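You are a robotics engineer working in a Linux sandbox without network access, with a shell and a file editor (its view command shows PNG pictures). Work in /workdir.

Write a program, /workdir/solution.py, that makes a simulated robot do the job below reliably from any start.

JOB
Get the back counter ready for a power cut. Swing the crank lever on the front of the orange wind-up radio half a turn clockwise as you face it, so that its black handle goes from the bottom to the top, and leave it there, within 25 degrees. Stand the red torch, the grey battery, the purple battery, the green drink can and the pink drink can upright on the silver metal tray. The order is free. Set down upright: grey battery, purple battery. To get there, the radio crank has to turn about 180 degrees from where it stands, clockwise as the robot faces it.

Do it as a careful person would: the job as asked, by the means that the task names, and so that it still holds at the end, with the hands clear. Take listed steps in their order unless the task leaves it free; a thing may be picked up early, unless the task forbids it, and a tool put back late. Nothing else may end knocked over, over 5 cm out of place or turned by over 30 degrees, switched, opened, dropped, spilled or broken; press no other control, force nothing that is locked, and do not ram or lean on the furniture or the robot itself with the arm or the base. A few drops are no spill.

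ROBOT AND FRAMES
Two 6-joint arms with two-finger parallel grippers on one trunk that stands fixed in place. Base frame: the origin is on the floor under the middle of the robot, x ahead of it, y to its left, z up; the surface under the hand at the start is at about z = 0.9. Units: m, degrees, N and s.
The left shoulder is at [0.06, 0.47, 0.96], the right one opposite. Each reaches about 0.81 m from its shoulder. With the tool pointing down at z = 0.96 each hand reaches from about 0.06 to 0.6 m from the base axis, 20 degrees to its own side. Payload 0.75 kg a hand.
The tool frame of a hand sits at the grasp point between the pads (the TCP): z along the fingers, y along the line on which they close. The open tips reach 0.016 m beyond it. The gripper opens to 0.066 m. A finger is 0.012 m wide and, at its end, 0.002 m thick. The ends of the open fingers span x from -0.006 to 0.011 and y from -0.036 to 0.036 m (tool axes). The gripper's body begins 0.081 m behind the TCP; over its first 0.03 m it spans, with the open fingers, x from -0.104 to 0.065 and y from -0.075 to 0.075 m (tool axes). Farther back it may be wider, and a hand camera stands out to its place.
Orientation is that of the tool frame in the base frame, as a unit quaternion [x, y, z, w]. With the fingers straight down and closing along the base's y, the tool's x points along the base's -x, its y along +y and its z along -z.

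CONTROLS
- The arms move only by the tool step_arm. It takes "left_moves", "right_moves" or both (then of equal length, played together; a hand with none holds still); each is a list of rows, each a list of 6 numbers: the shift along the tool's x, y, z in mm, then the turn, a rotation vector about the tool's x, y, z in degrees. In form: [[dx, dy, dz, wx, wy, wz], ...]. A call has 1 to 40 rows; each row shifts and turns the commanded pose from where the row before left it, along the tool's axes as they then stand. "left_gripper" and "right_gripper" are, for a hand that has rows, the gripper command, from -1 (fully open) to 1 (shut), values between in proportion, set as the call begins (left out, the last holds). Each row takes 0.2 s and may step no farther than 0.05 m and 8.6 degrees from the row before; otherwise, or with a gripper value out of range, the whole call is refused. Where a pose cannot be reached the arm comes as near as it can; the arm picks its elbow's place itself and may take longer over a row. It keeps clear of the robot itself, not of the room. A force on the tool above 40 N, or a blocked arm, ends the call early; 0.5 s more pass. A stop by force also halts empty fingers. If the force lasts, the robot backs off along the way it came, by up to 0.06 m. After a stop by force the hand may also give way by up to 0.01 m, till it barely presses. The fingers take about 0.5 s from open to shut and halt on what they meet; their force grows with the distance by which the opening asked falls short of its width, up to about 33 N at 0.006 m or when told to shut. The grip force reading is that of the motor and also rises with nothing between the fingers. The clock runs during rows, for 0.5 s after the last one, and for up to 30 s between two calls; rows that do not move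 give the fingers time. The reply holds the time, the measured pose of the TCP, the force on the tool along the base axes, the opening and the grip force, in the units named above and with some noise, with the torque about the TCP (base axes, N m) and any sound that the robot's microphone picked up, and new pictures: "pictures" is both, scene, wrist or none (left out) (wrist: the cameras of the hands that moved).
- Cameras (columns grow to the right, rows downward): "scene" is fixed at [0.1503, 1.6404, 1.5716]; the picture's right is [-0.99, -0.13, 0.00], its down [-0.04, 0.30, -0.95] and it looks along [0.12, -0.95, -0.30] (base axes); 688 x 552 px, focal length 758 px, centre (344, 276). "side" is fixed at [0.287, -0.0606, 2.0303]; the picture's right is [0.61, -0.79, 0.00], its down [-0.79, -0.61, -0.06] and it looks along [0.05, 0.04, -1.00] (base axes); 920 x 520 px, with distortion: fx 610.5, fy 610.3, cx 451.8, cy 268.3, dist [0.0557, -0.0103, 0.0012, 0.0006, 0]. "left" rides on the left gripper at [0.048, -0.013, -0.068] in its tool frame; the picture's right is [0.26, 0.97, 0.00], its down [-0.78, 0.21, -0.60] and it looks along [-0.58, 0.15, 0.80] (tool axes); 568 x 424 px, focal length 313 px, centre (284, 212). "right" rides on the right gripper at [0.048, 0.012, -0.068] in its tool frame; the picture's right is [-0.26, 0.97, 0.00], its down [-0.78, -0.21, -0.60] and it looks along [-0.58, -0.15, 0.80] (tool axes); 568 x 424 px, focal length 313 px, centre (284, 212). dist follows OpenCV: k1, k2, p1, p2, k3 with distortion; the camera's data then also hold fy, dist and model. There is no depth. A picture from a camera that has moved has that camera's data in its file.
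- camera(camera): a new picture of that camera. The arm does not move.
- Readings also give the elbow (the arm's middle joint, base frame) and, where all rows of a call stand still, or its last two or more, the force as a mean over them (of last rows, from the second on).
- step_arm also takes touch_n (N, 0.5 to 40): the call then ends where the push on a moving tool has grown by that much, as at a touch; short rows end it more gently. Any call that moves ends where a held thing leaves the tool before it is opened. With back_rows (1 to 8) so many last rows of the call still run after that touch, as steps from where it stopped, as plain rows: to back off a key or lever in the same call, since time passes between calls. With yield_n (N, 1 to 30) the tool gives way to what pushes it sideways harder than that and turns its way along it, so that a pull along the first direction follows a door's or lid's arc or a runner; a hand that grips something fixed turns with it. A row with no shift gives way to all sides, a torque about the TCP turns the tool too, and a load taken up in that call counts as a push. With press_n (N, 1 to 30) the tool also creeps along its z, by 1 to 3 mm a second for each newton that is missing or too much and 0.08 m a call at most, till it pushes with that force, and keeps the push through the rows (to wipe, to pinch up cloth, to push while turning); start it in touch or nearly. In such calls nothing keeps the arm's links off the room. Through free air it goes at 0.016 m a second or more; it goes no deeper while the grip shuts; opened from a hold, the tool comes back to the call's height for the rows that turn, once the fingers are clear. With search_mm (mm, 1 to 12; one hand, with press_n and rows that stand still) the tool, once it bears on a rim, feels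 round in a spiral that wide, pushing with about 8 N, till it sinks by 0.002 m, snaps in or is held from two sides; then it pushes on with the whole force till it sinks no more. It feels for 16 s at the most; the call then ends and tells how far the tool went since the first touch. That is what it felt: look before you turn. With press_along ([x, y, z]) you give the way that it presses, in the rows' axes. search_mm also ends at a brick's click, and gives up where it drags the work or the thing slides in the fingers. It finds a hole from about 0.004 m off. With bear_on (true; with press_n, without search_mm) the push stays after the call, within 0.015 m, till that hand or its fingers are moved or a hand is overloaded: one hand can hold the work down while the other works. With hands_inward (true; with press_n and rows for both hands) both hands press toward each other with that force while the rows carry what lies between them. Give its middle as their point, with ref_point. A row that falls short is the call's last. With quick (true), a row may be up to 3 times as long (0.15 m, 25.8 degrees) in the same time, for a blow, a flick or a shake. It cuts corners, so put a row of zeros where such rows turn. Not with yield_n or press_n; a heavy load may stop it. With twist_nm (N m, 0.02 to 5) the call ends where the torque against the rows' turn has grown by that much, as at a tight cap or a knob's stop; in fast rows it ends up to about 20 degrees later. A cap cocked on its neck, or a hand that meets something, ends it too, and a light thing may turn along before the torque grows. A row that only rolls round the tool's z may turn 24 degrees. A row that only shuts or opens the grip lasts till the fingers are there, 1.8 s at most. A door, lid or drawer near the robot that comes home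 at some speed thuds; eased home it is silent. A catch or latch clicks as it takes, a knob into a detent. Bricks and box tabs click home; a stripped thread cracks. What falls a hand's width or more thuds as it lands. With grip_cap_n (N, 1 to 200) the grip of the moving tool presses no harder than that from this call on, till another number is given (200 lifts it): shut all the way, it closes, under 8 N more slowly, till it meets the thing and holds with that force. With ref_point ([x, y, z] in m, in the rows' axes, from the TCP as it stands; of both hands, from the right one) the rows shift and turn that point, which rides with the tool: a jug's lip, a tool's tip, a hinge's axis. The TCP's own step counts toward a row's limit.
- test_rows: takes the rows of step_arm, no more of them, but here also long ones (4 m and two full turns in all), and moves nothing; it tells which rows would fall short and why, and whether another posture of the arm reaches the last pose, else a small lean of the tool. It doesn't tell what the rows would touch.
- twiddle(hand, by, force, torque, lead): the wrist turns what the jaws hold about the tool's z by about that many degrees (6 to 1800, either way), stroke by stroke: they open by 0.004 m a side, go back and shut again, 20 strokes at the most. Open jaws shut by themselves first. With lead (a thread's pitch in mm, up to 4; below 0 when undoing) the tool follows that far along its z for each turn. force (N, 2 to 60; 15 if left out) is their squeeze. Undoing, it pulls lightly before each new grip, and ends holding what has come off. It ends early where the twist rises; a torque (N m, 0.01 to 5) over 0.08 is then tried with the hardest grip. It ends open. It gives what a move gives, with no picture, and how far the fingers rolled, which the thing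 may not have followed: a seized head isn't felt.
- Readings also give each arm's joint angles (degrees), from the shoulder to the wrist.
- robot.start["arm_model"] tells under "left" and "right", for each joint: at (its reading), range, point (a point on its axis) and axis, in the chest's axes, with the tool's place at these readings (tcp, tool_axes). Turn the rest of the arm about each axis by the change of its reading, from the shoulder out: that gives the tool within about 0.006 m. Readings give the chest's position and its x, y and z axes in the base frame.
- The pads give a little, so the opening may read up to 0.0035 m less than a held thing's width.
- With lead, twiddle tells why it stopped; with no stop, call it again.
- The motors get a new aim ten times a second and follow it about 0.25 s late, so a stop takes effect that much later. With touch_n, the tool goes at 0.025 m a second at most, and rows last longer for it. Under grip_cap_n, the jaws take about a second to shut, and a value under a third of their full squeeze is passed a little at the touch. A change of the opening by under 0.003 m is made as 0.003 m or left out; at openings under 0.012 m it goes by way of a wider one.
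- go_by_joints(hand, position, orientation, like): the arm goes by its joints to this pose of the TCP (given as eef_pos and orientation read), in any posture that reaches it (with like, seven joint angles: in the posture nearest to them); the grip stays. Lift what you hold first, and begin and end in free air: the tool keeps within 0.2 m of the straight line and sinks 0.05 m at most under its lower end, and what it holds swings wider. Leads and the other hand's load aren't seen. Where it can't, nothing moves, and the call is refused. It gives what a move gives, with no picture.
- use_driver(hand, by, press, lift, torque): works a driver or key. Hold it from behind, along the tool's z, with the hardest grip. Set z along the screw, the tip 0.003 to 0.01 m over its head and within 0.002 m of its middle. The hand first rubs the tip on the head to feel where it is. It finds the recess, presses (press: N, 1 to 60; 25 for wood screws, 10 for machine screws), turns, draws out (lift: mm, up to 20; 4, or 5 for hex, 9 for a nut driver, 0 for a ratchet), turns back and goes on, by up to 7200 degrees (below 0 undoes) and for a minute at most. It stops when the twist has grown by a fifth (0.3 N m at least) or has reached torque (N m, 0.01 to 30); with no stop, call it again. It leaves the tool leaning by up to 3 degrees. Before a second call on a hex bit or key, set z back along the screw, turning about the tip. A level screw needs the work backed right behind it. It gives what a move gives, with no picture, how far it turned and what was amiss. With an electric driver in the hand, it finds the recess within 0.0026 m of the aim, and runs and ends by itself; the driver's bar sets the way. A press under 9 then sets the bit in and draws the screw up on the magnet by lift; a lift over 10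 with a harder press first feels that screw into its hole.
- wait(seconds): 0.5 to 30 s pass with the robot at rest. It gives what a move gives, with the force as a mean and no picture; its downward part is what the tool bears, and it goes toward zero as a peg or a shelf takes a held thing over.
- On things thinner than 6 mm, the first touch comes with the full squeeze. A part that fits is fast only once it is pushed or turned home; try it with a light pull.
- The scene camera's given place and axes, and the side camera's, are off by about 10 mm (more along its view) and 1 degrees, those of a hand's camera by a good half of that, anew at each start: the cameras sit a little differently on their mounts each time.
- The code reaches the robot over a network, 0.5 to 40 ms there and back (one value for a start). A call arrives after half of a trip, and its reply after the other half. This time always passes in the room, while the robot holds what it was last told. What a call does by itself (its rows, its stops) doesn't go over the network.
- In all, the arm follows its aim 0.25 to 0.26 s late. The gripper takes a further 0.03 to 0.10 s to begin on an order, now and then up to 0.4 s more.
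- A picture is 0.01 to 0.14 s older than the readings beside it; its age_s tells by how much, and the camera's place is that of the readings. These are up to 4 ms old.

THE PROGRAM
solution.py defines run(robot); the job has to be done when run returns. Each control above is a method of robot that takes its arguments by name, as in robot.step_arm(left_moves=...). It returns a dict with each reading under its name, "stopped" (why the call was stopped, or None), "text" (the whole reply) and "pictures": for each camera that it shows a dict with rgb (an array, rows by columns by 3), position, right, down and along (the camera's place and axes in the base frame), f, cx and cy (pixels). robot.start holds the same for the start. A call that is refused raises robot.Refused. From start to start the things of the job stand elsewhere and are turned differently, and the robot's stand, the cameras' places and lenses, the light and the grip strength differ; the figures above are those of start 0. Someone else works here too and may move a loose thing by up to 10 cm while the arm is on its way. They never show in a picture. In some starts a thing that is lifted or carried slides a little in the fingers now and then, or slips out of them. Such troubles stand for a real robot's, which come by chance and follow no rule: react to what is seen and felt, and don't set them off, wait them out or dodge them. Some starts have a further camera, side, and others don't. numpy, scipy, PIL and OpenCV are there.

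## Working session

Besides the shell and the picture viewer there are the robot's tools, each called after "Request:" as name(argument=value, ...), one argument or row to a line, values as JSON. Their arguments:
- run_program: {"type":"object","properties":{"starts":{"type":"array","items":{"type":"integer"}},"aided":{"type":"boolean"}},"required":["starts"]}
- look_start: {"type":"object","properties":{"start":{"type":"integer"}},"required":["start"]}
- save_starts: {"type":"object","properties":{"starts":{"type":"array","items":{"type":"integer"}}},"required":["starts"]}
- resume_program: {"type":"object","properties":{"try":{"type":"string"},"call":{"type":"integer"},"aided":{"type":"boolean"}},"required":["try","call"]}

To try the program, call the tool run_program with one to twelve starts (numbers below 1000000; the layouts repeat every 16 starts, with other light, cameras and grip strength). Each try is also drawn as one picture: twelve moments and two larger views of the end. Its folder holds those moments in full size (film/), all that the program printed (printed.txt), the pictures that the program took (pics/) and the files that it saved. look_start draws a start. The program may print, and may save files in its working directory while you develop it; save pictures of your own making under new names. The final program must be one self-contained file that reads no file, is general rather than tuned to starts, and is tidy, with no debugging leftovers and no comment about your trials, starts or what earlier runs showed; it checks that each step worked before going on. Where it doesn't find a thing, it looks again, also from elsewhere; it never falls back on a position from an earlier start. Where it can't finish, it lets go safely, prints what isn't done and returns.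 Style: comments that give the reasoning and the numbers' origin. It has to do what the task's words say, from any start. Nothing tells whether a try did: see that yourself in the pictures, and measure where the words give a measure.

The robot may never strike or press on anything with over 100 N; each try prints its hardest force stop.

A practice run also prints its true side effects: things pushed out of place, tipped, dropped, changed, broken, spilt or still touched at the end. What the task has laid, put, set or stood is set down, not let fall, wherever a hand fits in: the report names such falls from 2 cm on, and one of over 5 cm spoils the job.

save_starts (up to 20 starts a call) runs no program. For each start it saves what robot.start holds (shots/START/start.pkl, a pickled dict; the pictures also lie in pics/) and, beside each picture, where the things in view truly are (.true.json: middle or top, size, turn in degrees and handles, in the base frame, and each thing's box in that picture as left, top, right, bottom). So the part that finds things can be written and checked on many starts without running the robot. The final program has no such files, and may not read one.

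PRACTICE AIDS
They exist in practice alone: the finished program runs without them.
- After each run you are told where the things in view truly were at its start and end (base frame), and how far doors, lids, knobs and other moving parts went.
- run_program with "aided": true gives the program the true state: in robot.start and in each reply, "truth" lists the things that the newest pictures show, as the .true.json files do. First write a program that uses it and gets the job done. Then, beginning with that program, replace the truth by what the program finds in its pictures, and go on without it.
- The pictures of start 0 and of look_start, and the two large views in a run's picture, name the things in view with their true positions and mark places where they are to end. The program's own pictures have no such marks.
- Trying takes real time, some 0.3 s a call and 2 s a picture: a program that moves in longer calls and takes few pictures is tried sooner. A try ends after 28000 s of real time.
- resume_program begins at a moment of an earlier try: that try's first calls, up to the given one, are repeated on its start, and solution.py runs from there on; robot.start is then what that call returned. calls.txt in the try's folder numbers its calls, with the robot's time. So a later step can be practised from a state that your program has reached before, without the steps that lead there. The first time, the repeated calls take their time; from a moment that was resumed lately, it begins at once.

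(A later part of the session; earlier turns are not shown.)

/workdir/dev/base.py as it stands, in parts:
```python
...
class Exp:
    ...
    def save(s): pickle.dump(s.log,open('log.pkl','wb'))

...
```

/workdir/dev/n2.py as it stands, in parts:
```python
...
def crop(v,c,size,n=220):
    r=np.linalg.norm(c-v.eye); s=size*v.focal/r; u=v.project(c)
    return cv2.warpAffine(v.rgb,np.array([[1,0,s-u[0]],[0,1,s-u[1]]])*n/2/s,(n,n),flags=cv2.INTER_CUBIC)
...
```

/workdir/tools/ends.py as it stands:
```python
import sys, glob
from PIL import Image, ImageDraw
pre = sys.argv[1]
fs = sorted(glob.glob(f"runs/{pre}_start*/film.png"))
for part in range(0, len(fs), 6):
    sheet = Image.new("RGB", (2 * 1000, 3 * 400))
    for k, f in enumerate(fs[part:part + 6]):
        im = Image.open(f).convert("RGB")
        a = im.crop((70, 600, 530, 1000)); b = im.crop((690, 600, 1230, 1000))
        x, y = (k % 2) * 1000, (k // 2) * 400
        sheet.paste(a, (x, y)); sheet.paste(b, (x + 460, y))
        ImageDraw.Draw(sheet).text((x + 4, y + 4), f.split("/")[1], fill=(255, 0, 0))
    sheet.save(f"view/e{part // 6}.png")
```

Request:
run_program(
  starts=[2036,2037,2038,2039,2040,2041,2042,2043,2044,2045,2046,2047],
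)

```text
start 2036: the program ran to its end; ended at 535 s after 241 calls; force stops 0; side effects: none; picture: runs/049_start2036/film.png
truly, at the start (base frame, m): radio crank middle [0.657, 0.14, 0.961], turned to 0.0 degrees (shut 0.0, open 360.0); torch battery middle [0.341, -0.252, 0.93], turned -22.0 degrees; baking tray middle [0.479, 0.142, 0.909], turned 102.0 degrees; torch middle [0.402, -0.143, 0.975], turned 105.0 degrees; torch battery middle [0.511, -0.242, 0.93], turned -160.0 degrees; drink can middle [0.344, 0.523, 0.967], turned -59.0 degrees; drink can middle [0.433, 0.468, 0.967], turned -3.0 degrees; wind-up radio power switch middle [0.67, 0.25, 1.035], turned to 0.0 degrees (shut 0.0, open 90.0); pod key middle [0.599, 0.43, 0.904], turned -72.0 degrees
truly, at the end (base frame, m): radio crank middle [0.657, 0.14, 1.009], turned to 180.3 degrees (shut 0.0, open 360.0); torch battery middle [0.414, 0.094, 0.934], turned 14.0 degrees; baking tray middle [0.479, 0.142, 0.909], turned 102.0 degrees; torch middle [0.523, 0.052, 0.979], turned 79.0 degrees; torch battery middle [0.434, 0.004, 0.934], turned -119.0 degrees; drink can middle [0.5, 0.151, 0.971], turned -105.0 degrees; drink can middle [0.419, 0.227, 0.971], turned -40.0 degrees
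truly, parts that move: radio crank turns from 0 (shut) to 360 (open) degrees: 0 at the start, -0.1 to 180.4 on the way, 180.3 at the end; wind-up radio power switch turns from 0 (shut) to 90 (open) degrees: 0 at the start, 0 to 0 on the way, 0 at the end
The purple battery has slid 4 mm in the fingers.
Done: the crank is at the top and the things are on the tray.

start 2037: the program ran to its end; ended at 525 s after 250 calls; force stops 0; side effects: none; picture: runs/049_start2037/film.png
truly, at the start (base frame, m): radio crank middle [0.657, -0.11, 0.961], turned to 0.0 degrees (shut 0.0, open 360.0); torch battery middle [0.504, -0.434, 0.93], turned 68.0 degrees; baking tray middle [0.443, -0.106, 0.909], turned -68.0 degrees; torch middle [0.416, -0.398, 0.975], turned -16.0 degrees; torch battery middle [0.688, -0.394, 0.93], turned -2.0 degrees; drink can middle [0.445, 0.176, 0.967], turned -4.0 degrees; drink can middle [0.482, 0.272, 0.967], turned -169.0 degrees; pod key middle [0.675, 0.35, 0.904], turned -90.0 degrees
truly, at the end (base frame, m): radio crank middle [0.657, -0.11, 1.009], turned to 179.5 degrees (shut 0.0, open 360.0); torch battery middle [0.419, -0.246, 0.934], turned 94.0 degrees; baking tray middle [0.443, -0.106, 0.909], turned -68.0 degrees; torch middle [0.371, -0.131, 0.979], turned 20.0 degrees; torch battery middle [0.497, -0.181, 0.934], turned 53.0 degrees; drink can middle [0.463, -0.045, 0.971], turned -68.0 degrees; drink can middle [0.36, 0.008, 0.971], turned 159.0 degrees
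truly, parts that move: radio crank turns from 0 (shut) to 360 (open) degrees: 0 at the start, 0 to 179.5 on the way, 179.5 at the end; wind-up radio power switch turns from 0 (shut) to 90 (open) degrees: 0 at the start, 0 to 0 on the way, 0 at the end; pod key cabinet door turns from 0 (shut) to 105 (open) degrees: 0 at the start, 0 to 0 on the way, 0 at the end; petty cash box lid turns from 0 (shut) to 105 (open) degrees: -0 at the start, -0 to -0 on the way, -0 at the end
Done: the crank is at the top and the things are on the tray.

start 2038: the program ran to its end; ended at 521 s after 244 calls; force stops 0; side effects: none; picture: runs/049_start2038/film.png
truly, at the start (base frame, m): radio crank middle [0.657, 0.09, 0.961], turned to 0.0 degrees (shut 0.0, open 360.0); torch battery middle [0.436, -0.276, 0.93], turned 2.0 degrees; baking tray middle [0.387, 0.072, 0.909], turned -77.0 degrees; torch middle [0.285, -0.231, 0.975], turned 58.0 degrees; torch battery middle [0.562, -0.21, 0.93], turned -134.0 degrees; drink can middle [0.324, 0.351, 0.967], turned -179.0 degrees; drink can middle [0.375, 0.442, 0.967], turned 24.0 degrees; pod key middle [0.535, 0.38, 0.904], turned -72.0 degrees; pod key middle [0.535, 0.437, 0.904], turned -78.0 degrees; wind-up radio power switch middle [0.67, 0.2, 1.035], turned to 0.0 degrees (shut 0.0, open 90.0); pod key middle [0.536, 0.493, 0.904], turned -84.0 degrees
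truly, at the end (base frame, m): radio crank middle [0.657, 0.09, 1.009], turned to 180.1 degrees (shut 0.0, open 360.0); torch battery middle [0.315, 0.056, 0.934], turned -17.0 degrees; baking tray middle [0.387, 0.072, 0.909], turned -77.0 degrees; torch middle [0.37, -0.028, 0.979], turned 67.0 degrees; torch battery middle [0.477, -0.03, 0.934], turned -120.0 degrees; drink can middle [0.417, 0.084, 0.971], turned 124.0 degrees; drink can middle [0.328, 0.156, 0.971], turned -22.0 degrees
truly, parts that move: radio crank turns from 0 (shut) to 360 (open) degrees: 0 at the start, -0.7 to 180.1 on the way, 180.1 at the end; wind-up radio power switch turns from 0 (shut) to 90 (open) degrees: 0 at the start, 0 to 0 on the way, 0 at the end
Done: the crank is at the top and the things are on the tray.

start 2039: the program ran to its end; ended at 519 s after 247 calls; force stops 0; side effects: none; picture: runs/049_start2039/film.png
truly, at the start (base frame, m): radio crank middle [0.707, 0.14, 0.961], turned to 0.0 degrees (shut 0.0, open 360.0); torch battery middle [0.442, -0.279, 0.93], turned 131.0 degrees; baking tray middle [0.554, 0.101, 0.909], turned 91.0 degrees; torch middle [0.354, -0.107, 0.975], turned -111.0 degrees; torch battery middle [0.554, -0.133, 0.93], turned -88.0 degrees; drink can middle [0.572, 0.522, 0.967], turned -87.0 degrees; drink can middle [0.551, 0.427, 0.967], turned -86.0 degrees; wind-up radio power switch middle [0.72, 0.25, 1.035], turned to 0.0 degrees (shut 0.0, open 90.0)
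truly, at the end (base frame, m): radio crank middle [0.707, 0.14, 1.009], turned to 180.4 degrees (shut 0.0, open 360.0); torch battery middle [0.487, -0.034, 0.934], turned 165.0 degrees; baking tray middle [0.554, 0.101, 0.909], turned 91.0 degrees; torch middle [0.522, 0.059, 0.979], turned -74.0 degrees; torch battery middle [0.581, -0.034, 0.934], turned -132.0 degrees; drink can middle [0.483, 0.187, 0.971], turned -128.0 degrees; drink can middle [0.579, 0.155, 0.971], turned -160.0 degrees
truly, parts that move: radio crank turns from 0 (shut) to 360 (open) degrees: 0 at the start, -0.2 to 180.4 on the way, 180.4 at the end; wind-up radio power switch turns from 0 (shut) to 90 (open) degrees: 0 at the start, 0 to 0 on the way, 0 at the end; pod key cabinet door turns from 0 (shut) to 105 (open) degrees: 0 at the start, 0 to 0 on the way, 0 at the end; petty cash box lid turns from 0 (shut) to 105 (open) degrees: -0 at the start, -0 to -0 on the way, -0 at the end
Done: the crank is at the top and the things are on the tray.

start 2040: the program ran to its end; ended at 620 s after 263 calls; force stops 0; side effects: none; picture: runs/049_start2040/film.png
truly, at the start (base frame, m): radio crank middle [0.707, 0.14, 0.961], turned to 0.0 degrees (shut 0.0, open 360.0); torch battery middle [0.504, -0.3, 0.93], turned 107.0 degrees; baking tray middle [0.484, -0.008, 0.909], turned -5.0 degrees; torch middle [0.334, -0.369, 0.975], turned 44.0 degrees; torch battery middle [0.467, -0.229, 0.93], turned -177.0 degrees; drink can middle [0.331, 0.406, 0.967], turned 176.0 degrees; drink can middle [0.42, 0.23, 0.967], turned 32.0 degrees; pod key middle [0.616, 0.494, 0.904], turned -90.0 degrees; pod key middle [0.616, 0.437, 0.904], turned -84.0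 degrees
truly, at the end (base frame, m): radio crank middle [0.707, 0.14, 1.009], turned to 180.5 degrees (shut 0.0, open 360.0); torch battery middle [0.562, -0.075, 0.934], turned -136.0 degrees; baking tray middle [0.484, -0.008, 0.909], turned -5.0 degrees; torch middle [0.469, -0.071, 0.979], turned 68.0 degrees; torch battery middle [0.375, -0.064, 0.934], turned -94.0 degrees; drink can middle [0.376, 0.037, 0.971], turned 136.0 degrees; drink can middle [0.5, 0.027, 0.971], turned 37.0 degrees
truly, parts that move: radio crank turns from 0 (shut) to 360 (open) degrees: 0 at the start, 0 to 180.6 on the way, 180.5 at the end; wind-up radio power switch turns from 0 (shut) to 90 (open) degrees: 0 at the start, 0 to 0 on the way, 0 at the end
Setback (grey battery): the grey battery doesn't show where it was
Done: the crank is at the top and the things are on the tray.

start 2041: the program ran to its end; ended at 610 s after 280 calls; force stops 1, the hardest at 40 N; side effects: none; picture: runs/049_start2041/film.png
truly, at the start (base frame, m): radio crank middle [0.657, 0.04, 0.961], turned to 0.0 degrees (shut 0.0, open 360.0); torch battery middle [0.464, -0.27, 0.93], turned -125.0 degrees; baking tray middle [0.453, -0.009, 0.909], turned 162.0 degrees; torch middle [0.442, -0.361, 0.975], turned 6.0 degrees; torch battery middle [0.54, -0.308, 0.93], turned 175.0 degrees; drink can middle [0.35, 0.389, 0.967], turned 136.0 degrees; drink can middle [0.479, 0.392, 0.967], turned 95.0 degrees; wind-up radio power switch middle [0.67, 0.15, 1.035], turned to 0.0 degrees (shut 0.0, open 90.0); pod key middle [0.612, 0.33, 0.904], turned -72.0 degrees
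truly, at the end (base frame, m): radio crank middle [0.657, 0.036, 1.008], turned to 189.4 degrees (shut 0.0, open 360.0); torch battery middle [0.535, -0.021, 0.934], turned -59.0 degrees; baking tray middle [0.453, -0.009, 0.909], turned 162.0 degrees; torch middle [0.347, -0.013, 0.979], turned 48.0 degrees; torch battery middle [0.457, -0.071, 0.934], turned -128.0 degrees; drink can middle [0.448, 0.037, 0.971], turned 35.0 degrees; drink can middle [0.366, 0.094, 0.971], turned 33.0 degrees
truly, parts that move: radio crank turns from 0 (shut) to 360 (open) degrees: 0 at the start, -0.2 to 189.4 on the way, 189.4 at the end; wind-up radio power switch turns from 0 (shut) to 90 (open) degrees: 0 at the start, 0 to 0 on the way, 0 at the end; pod key cabinet door turns from 0 (shut) to 105 (open) degrees: 0 at the start, 0 to 0 on the way, 0 at the end
The grey battery has slid 21 mm in the fingers.
The grey battery has slid 4 mm in the fingers.
Setback (green can): stopped in row 37 (left hand): the held thing left the tool; the commanded pose is now the measured one
The pink can has slid 25 mm in the fingers.
The pink can has slid 4 mm in the fingers.
Done: the crank is at the top and the things are on the tray.

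start 2042: the program ran to its end; ended at 575 s after 266 calls; force stops 0; side effects: none; picture: runs/049_start2042/film.png
truly, at the start (base frame, m): radio crank middle [0.657, 0.09, 0.961], turned to 0.0 degrees (shut 0.0, open 360.0); torch battery middle [0.333, -0.348, 0.93], turned 74.0 degrees; baking tray middle [0.506, -0.01, 0.909], turned -107.0 degrees; torch middle [0.409, -0.344, 0.975], turned 66.0 degrees; torch battery middle [0.479, -0.378, 0.93], turned -158.0 degrees; drink can middle [0.314, 0.366, 0.967], turned -167.0 degrees; drink can middle [0.452, 0.281, 0.967], turned -90.0 degrees; pod key middle [0.565, 0.284, 0.904], turned -72.0 degrees; pod key middle [0.566, 0.34, 0.904], turned -78.0 degrees; wind-up radio power switch middle [0.67, 0.2, 1.035], turned to 0.0 degrees (shut 0.0, open 90.0)
truly, at the end (base frame, m): radio crank middle [0.657, 0.087, 1.008], turned to 187.4 degrees (shut 0.0, open 360.0); torch battery middle [0.416, -0.1, 0.934], turned 112.0 degrees; baking tray middle [0.506, -0.01, 0.909], turned -107.0 degrees; torch middle [0.445, -0.031, 0.979], turned 80.0 degrees; torch battery middle [0.501, -0.132, 0.934], turned -48.0 degrees; drink can middle [0.497, 0.099, 0.971], turned 160.0 degrees; drink can middle [0.504, -0.003, 0.971], turned -156.0 degrees
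truly, parts that move: radio crank turns from 0 (shut) to 360 (open) degrees: 0 at the start, 0 to 187.4 on the way, 187.4 at the end; wind-up radio power switch turns from 0 (shut) to 90 (open) degrees: 0 at the start, 0 to 0 on the way, 0 at the end
The red torch has slid 20 mm in the fingers.
Setback (red torch): the red torch doesn't show where it was put
The grey battery has slid 21 mm in the fingers.
Done: the crank is at the top and the things are on the tray.

start 2043: the program ran to its end; ended at 647 s after 283 calls; force stops 0; side effects: none; picture: runs/049_start2043/film.png
truly, at the start (base frame, m): radio crank middle [0.707, -0.06, 0.961], turned to 0.0 degrees (shut 0.0, open 360.0); torch battery middle [0.504, -0.425, 0.93], turned -14.0 degrees; baking tray middle [0.481, -0.014, 0.909], turned 8.0 degrees; torch middle [0.474, -0.337, 0.975], turned -178.0 degrees; torch battery middle [0.547, -0.265, 0.93], turned -126.0 degrees; drink can middle [0.361, 0.348, 0.967], turned 121.0 degrees; drink can middle [0.393, 0.243, 0.967], turned 161.0 degrees; pod key middle [0.615, 0.265, 0.904], turned -72.0 degrees; pod key middle [0.616, 0.321, 0.904], turned -78.0 degrees
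truly, at the end (base frame, m): radio crank middle [0.707, -0.061, 1.009], turned to 182.5 degrees (shut 0.0, open 360.0); torch battery middle [0.491, -0.075, 0.934], turned 81.0 degrees; baking tray middle [0.481, -0.014, 0.909], turned 8.0 degrees; torch middle [0.363, -0.063, 0.979], turned -143.0 degrees; torch battery middle [0.58, -0.058, 0.934], turned -67.0 degrees; drink can middle [0.407, 0.014, 0.971], turned 117.0 degrees; drink can middle [0.532, 0.039, 0.971], turned 84.0 degrees
truly, parts that move: radio crank turns from 0 (shut) to 360 (open) degrees: 0 at the start, -0.2 to 182.5 on the way, 182.5 at the end; wind-up radio power switch turns from 0 (shut) to 90 (open) degrees: 0 at the start, 0 to 0 on the way, 0 at the end
The pink can has slid 25 mm in the fingers.
Setback (pink can): stopped in row 4 (left hand): the held thing left the tool; the commanded pose is now the measured one
The green can has slid 17 mm in the fingers.
Done: the crank is at the top and the things are on the tray.

start 2044: the program ran to its end; ended at 565 s after 253 calls; force stops 0; side effects: none; picture: runs/049_start2044/film.png
truly, at the start (base frame, m): radio crank middle [0.657, 0.14, 0.961], turned to 0.0 degrees (shut 0.0, open 360.0); torch battery middle [0.31, -0.302, 0.93], turned 109.0 degrees; baking tray middle [0.487, 0.164, 0.909], turned -178.0 degrees; torch middle [0.361, -0.21, 0.975], turned 24.0 degrees; torch battery middle [0.627, -0.199, 0.93], turned 52.0 degrees; drink can middle [0.319, 0.419, 0.967], turned 1.0 degrees; drink can middle [0.457, 0.412, 0.967], turned -74.0 degrees; wind-up radio power switch middle [0.67, 0.25, 1.035], turned to 0.0 degrees (shut 0.0, open 90.0); pod key middle [0.609, 0.43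, 0.904], turned -72.0 degrees
truly, at the end (base frame, m): radio crank middle [0.657, 0.14, 1.009], turned to 179.9 degrees (shut 0.0, open 360.0); torch battery middle [0.353, 0.095, 0.934], turned 151.0 degrees; baking tray middle [0.487, 0.164, 0.909], turned -178.0 degrees; torch middle [0.481, 0.102, 0.979], turned 7.0 degrees; torch battery middle [0.414, 0.165, 0.934], turned 70.0 degrees; drink can middle [0.349, 0.227, 0.971], turned -31.0 degrees; drink can middle [0.539, 0.202, 0.971], turned -95.0 degrees
truly, parts that move: radio crank turns from 0 (shut) to 360 (open) degrees: 0 at the start, 0 to 179.9 on the way, 179.9 at the end; wind-up radio power switch turns from 0 (shut) to 90 (open) degrees: 0 at the start, 0 to 0 on the way, 0 at the end
The green can has slid 26 mm in the fingers.
Done: the crank is at the top and the things are on the tray.

start 2045: the program ran to its end; ended at 571 s after 255 calls; force stops 1, the hardest at 40 N; side effects: none; picture: runs/049_start2045/film.png
truly, at the start (base frame, m): radio crank middle [0.707, 0.09, 0.961], turned to 0.0 degrees (shut 0.0, open 360.0); torch battery middle [0.55, -0.272, 0.93], turned -109.0 degrees; baking tray middle [0.486, 0.162, 0.909], turned 19.0 degrees; torch middle [0.511, -0.193, 0.975], turned -20.0 degrees; torch battery middle [0.59, -0.151, 0.93], turned -27.0 degrees; drink can middle [0.358, 0.552, 0.967], turned 108.0 degrees; drink can middle [0.414, 0.413, 0.967], turned -176.0 degrees; wind-up radio power switch middle [0.72, 0.2, 1.035], turned to 0.0 degrees (shut 0.0, open 90.0); pod key middle [0.615, 0.448, 0.904], turned -72.0 degrees
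truly, at the end (base frame, m): radio crank middle [0.707, 0.088, 1.008], turned to 184.9 degrees (shut 0.0, open 360.0); torch battery middle [0.399, 0.057, 0.934], turned -71.0 degrees; baking tray middle [0.481, 0.169, 0.909], turned 21.0 degrees; torch middle [0.368, 0.139, 0.979], turned -31.0 degrees; torch battery middle [0.489, 0.085, 0.934], turned 22.0 degrees; drink can middle [0.474, 0.205, 0.971], turned 30.0 degrees; drink can middle [0.583, 0.164, 0.971], turned 134.0 degrees
truly, parts that move: radio crank turns from 0 (shut) to 360 (open) degrees: 0 at the start, 0 to 184.9 on the way, 184.9 at the end; wind-up radio power switch turns from 0 (shut) to 90 (open) degrees: 0 at the start, 0 to 0 on the way, 0 at the end
Done: the crank is at the top and the things are on the tray.

start 2046: the program ran to its end; ended at 549 s after 250 calls; force stops 0; side effects: none; picture: runs/049_start2046/film.png
truly, at the start (base frame, m): radio crank middle [0.657, 0.14, 0.961], turned to 0.0 degrees (shut 0.0, open 360.0); torch battery middle [0.566, -0.308, 0.93], turned 165.0 degrees; baking tray middle [0.44, 0.099, 0.909], turned 149.0 degrees; torch middle [0.411, -0.17, 0.975], turned -66.0 degrees; torch battery middle [0.483, -0.176, 0.93], turned 82.0 degrees; drink can middle [0.37, 0.519, 0.967], turned -3.0 degrees; drink can middle [0.547, 0.45, 0.967], turned 97.0 degrees; wind-up radio power switch middle [0.67, 0.25, 1.035], turned to 0.0 degrees (shut 0.0, open 90.0)
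truly, at the end (base frame, m): radio crank middle [0.657, 0.14, 1.009], turned to 180.1 degrees (shut 0.0, open 360.0); torch battery middle [0.491, -0.004, 0.934], turned -85.0 degrees; baking tray middle [0.44, 0.099, 0.909], turned 149.0 degrees; torch middle [0.305, 0.099, 0.979], turned -39.0 degrees; torch battery middle [0.412, 0.04, 0.934], turned 120.0 degrees; drink can middle [0.399, 0.167, 0.971], turned -53.0 degrees; drink can middle [0.506, 0.103, 0.971], turned 46.0 degrees
truly, parts that move: radio crank turns from 0 (shut) to 360 (open) degrees: 0 at the start, -0.3 to 180.1 on the way, 180.1 at the end; wind-up radio power switch turns from 0 (shut) to 90 (open) degrees: 0 at the start, 0 to 0 on the way, 0 at the end; pod key cabinet door turns from 0 (shut) to 105 (open) degrees: 0 at the start, 0 to 0 on the way, 0 at the end
Done: the crank is at the top and the things are on the tray.

start 2047: the program ran to its end; ended at 561 s after 262 calls; force stops 1, the hardest at 40 N; side effects: none; picture: runs/049_start2047/film.png
truly, at the start (base frame, m): radio crank middle [0.707, -0.16, 0.961], turned to 0.0 degrees (shut 0.0, open 360.0); torch battery middle [0.517, -0.389, 0.93], turned -53.0 degrees; baking tray middle [0.477, -0.062, 0.909], turned -12.0 degrees; torch middle [0.419, -0.373, 0.975], turned 103.0 degrees; torch battery middle [0.624, -0.378, 0.93], turned -148.0 degrees; drink can middle [0.474, 0.19, 0.967], turned 5.0 degrees; drink can middle [0.447, 0.311, 0.967], turned -8.0 degrees; pod key middle [0.615, 0.266, 0.904], turned -72.0 degrees; wind-up radio power switch middle [0.72, -0.05, 1.035], turned to 0.0 degrees (shut 0.0, open 90.0)
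truly, at the end (base frame, m): radio crank middle [0.707, -0.163, 1.008], turned to 187.7 degrees (shut 0.0, open 360.0); torch battery middle [0.591, -0.096, 0.934], turned 0.0 degrees; baking tray middle [0.476, -0.062, 0.909], turned -12.0 degrees; torch middle [0.371, -0.08, 0.979], turned 140.0 degrees; torch battery middle [0.52, -0.147, 0.934], turned -107.0 degrees; drink can middle [0.504, -0.028, 0.971], turned -72.0 degrees; drink can middle [0.401, 0.022, 0.971], turned -57.0 degrees
truly, parts that move: radio crank turns from 0 (shut) to 360 (open) degrees: 0 at the start, 0 to 187.7 on the way, 187.7 at the end; wind-up radio power switch turns from 0 (shut) to 90 (open) degrees: 0 at the start, 0 to 0 on the way, 0 at the end; petty cash box lid turns from 0 (shut) to 105 (open) degrees: -0 at the start, -0 to -0 on the way, -0 at the end
Done: the crank is at the top and the things are on the tray.
```

```bash
cd /workdir && md5sum solution.py runs/049_start2047/solution.py && python tools/ends.py 049 && for n in 2041 2045 2047; do echo "== $n"; grep -n "go_by_joints" runs/049_start$n/calls.txt; done
```

```text
25b3e790d8fda3eeb179138c92a5a2bf  solution.py
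25b3e790d8fda3eeb179138c92a5a2bf  runs/049_start2047/solution.py
== 2041
36:36 103.4 s go_by_joints
203:203 426.8 s go_by_joints
== 2045
44:44 114.1 s go_by_joints
== 2047
26:26 90.2 s go_by_joints
```

View /workdir/view/e0.png

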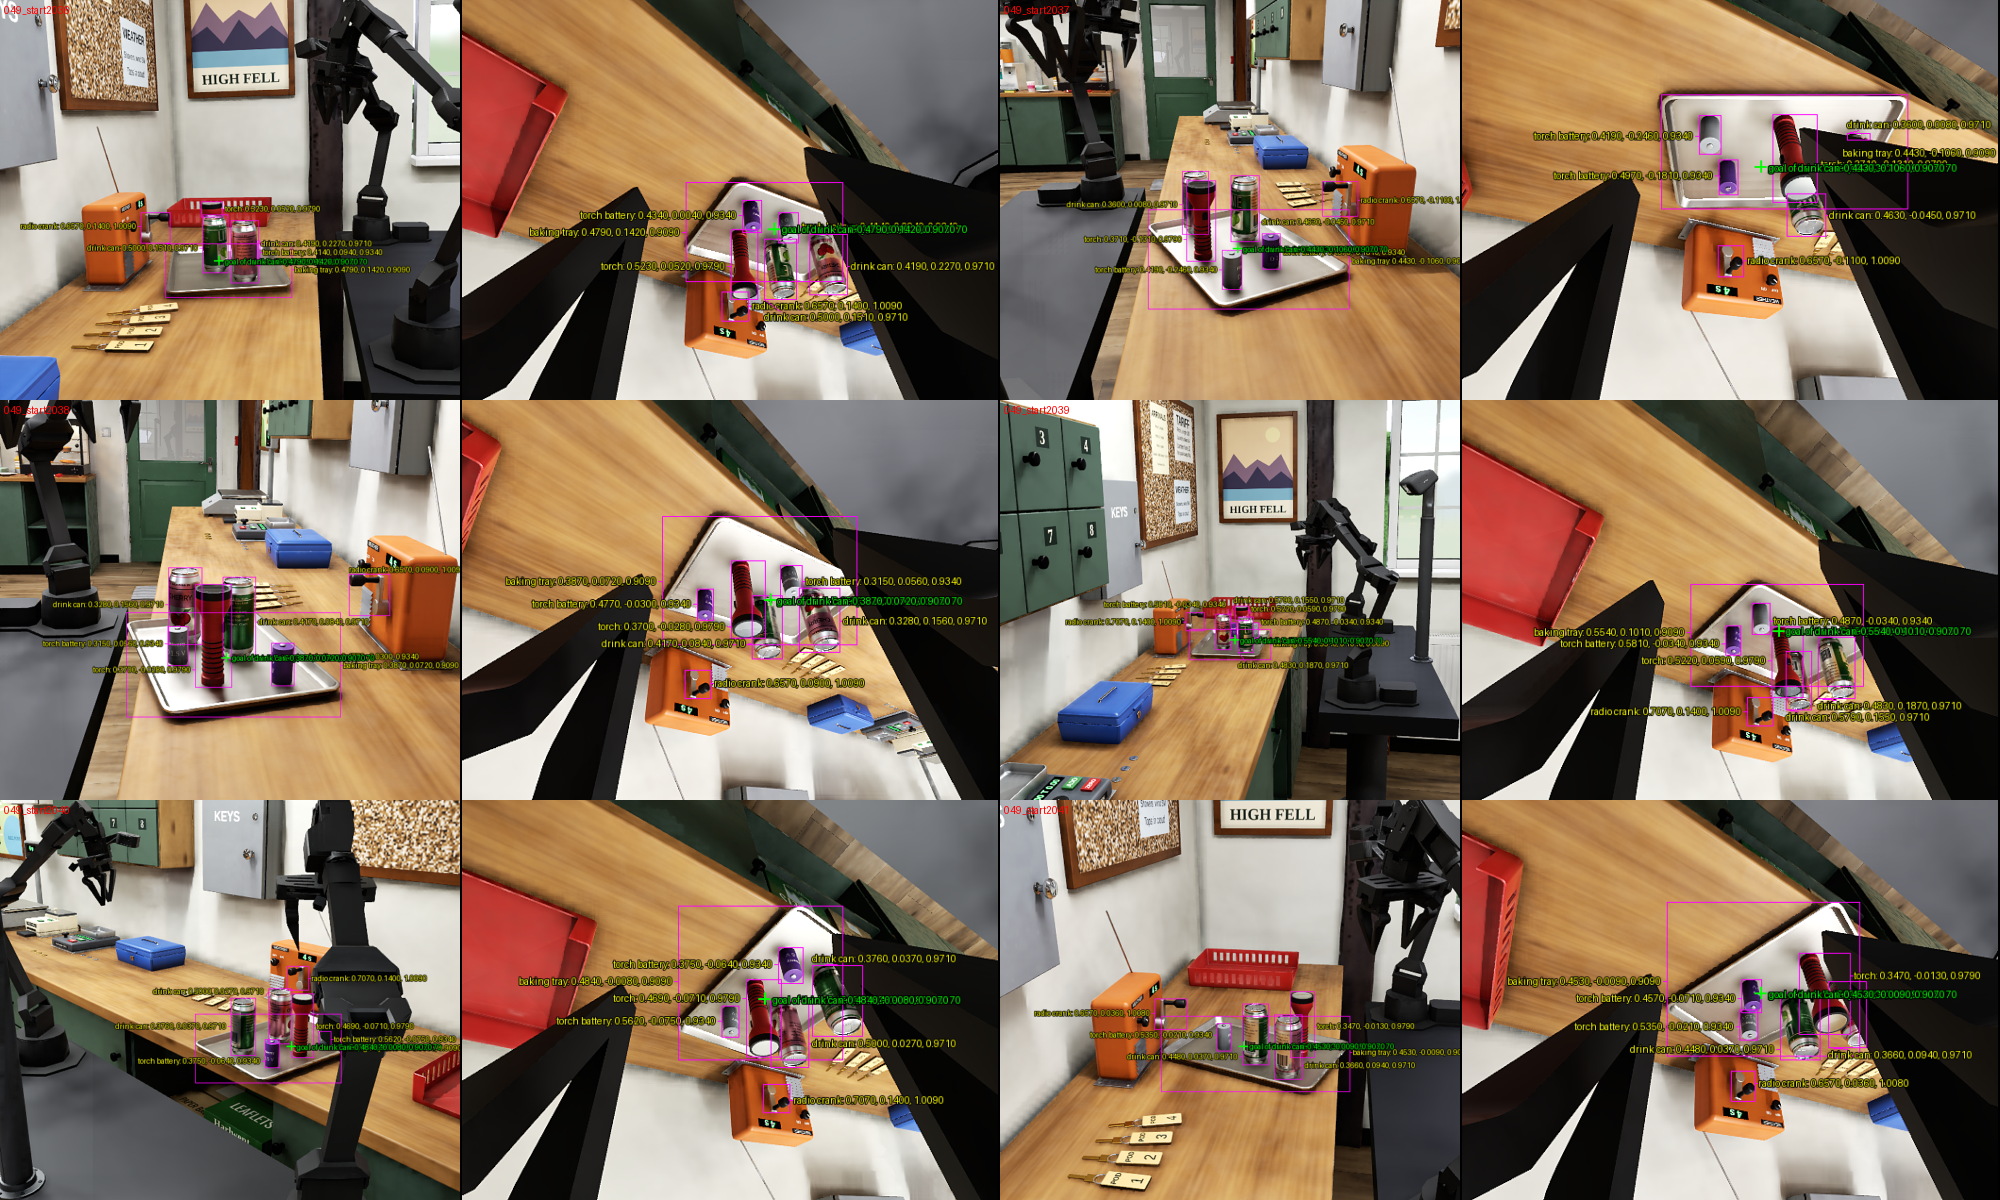

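View /workdir/view/e1.png

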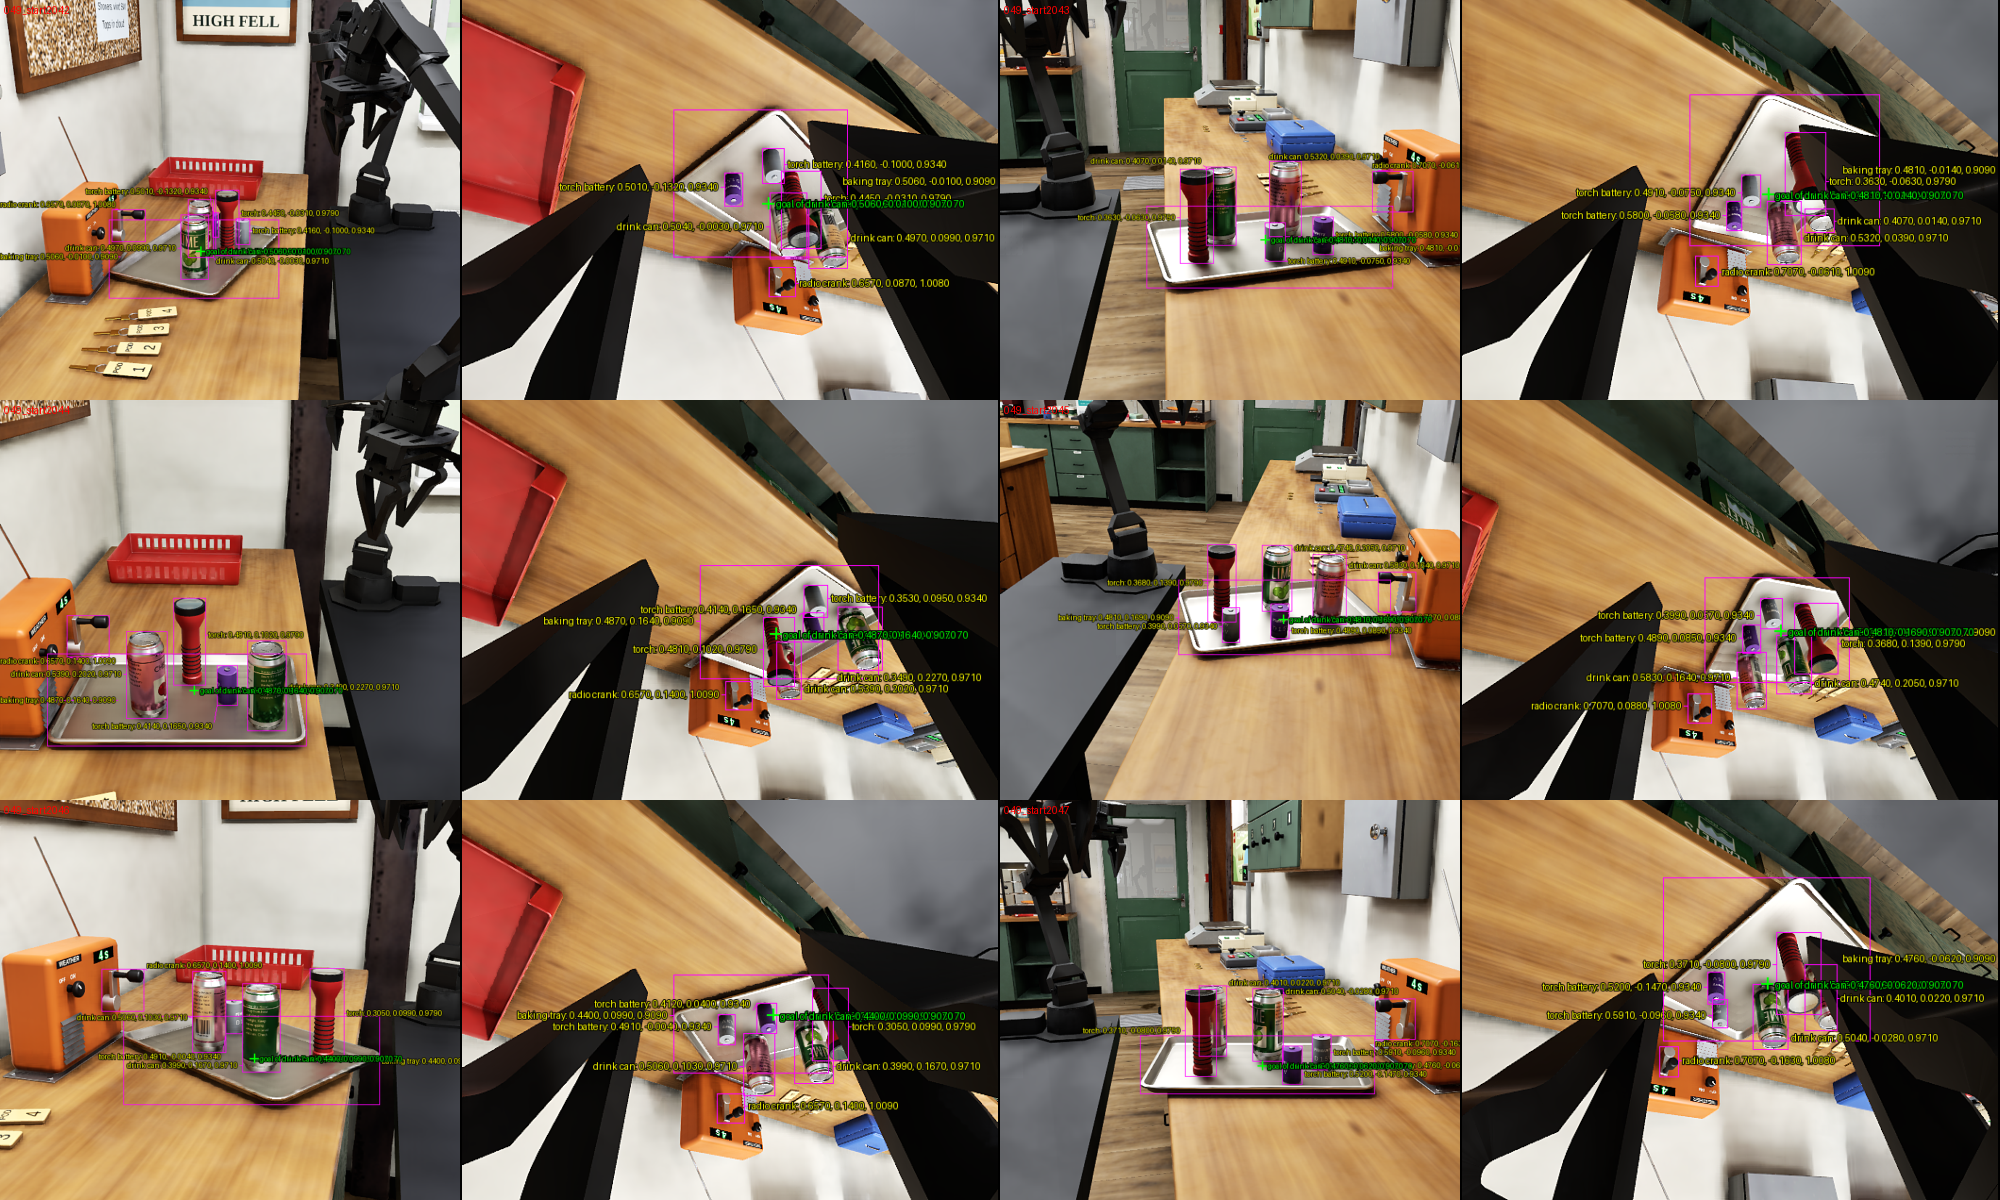

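```bash
cd /workdir && python - <<'E'
from PIL import Image, ImageDraw
ns=(2041,2042,2043,2045,2047)
s=Image.new('RGB',(2000,1410))
for k,n in enumerate(ns):
    a=Image.open(f'runs/049_start{n}/film.png').convert('RGB').crop((0,0,1280,600)).resize((1000,469),Image.LANCZOS)
    ImageDraw.Draw(a).text((2,20),str(n),fill=(255,0,0)); s.paste(a,(k%2*1000,k//2*470))
s.save('view/b.png')
E
```

```text
(no output)
```

View /workdir/view/b.png

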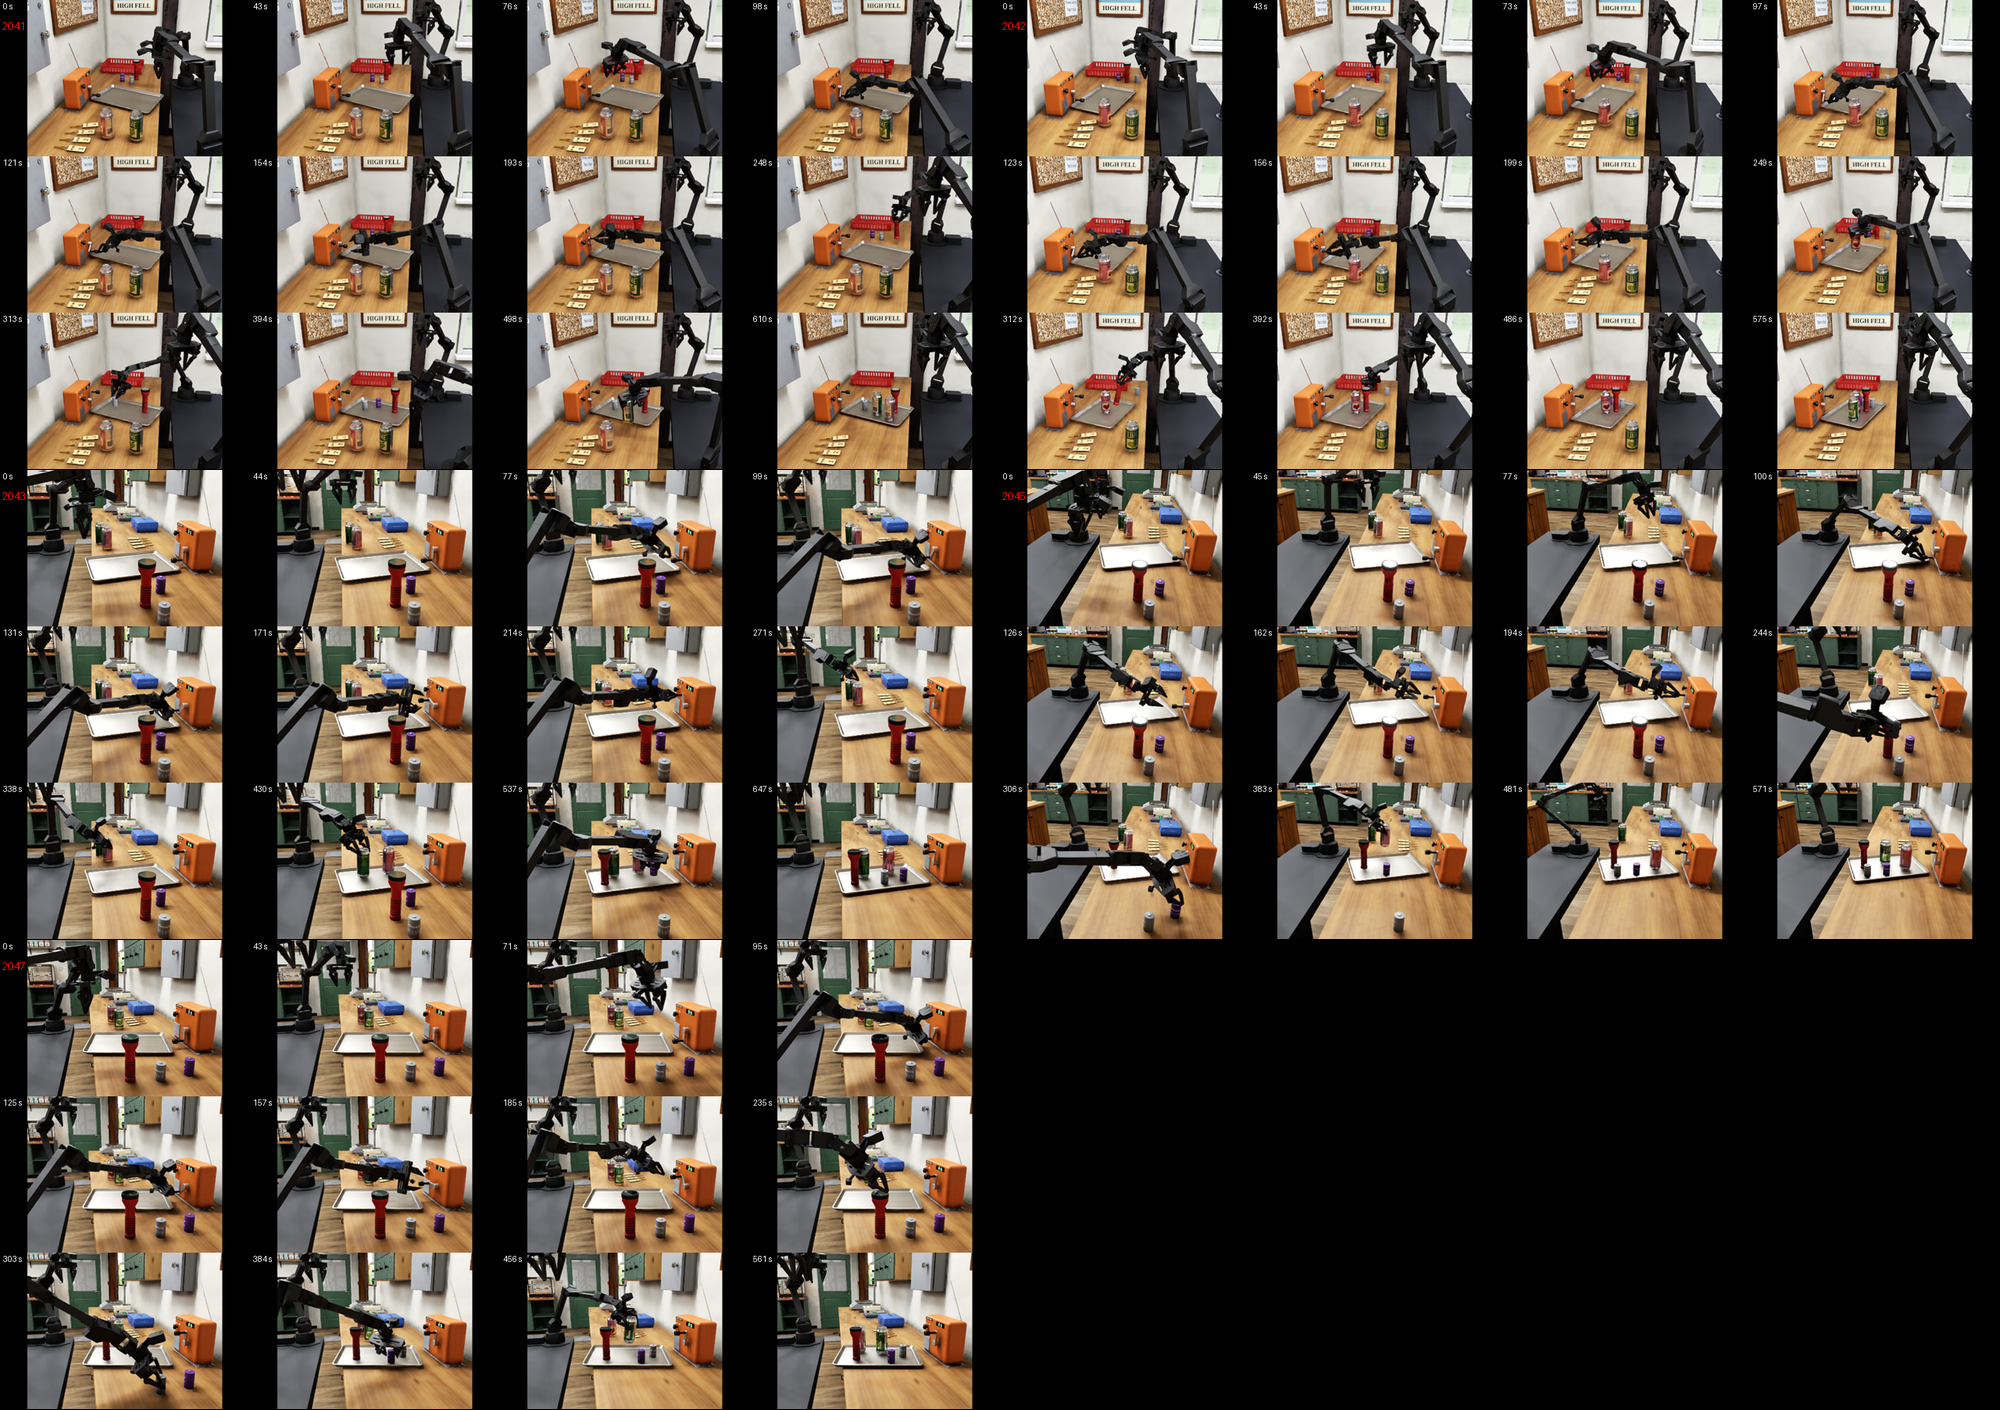

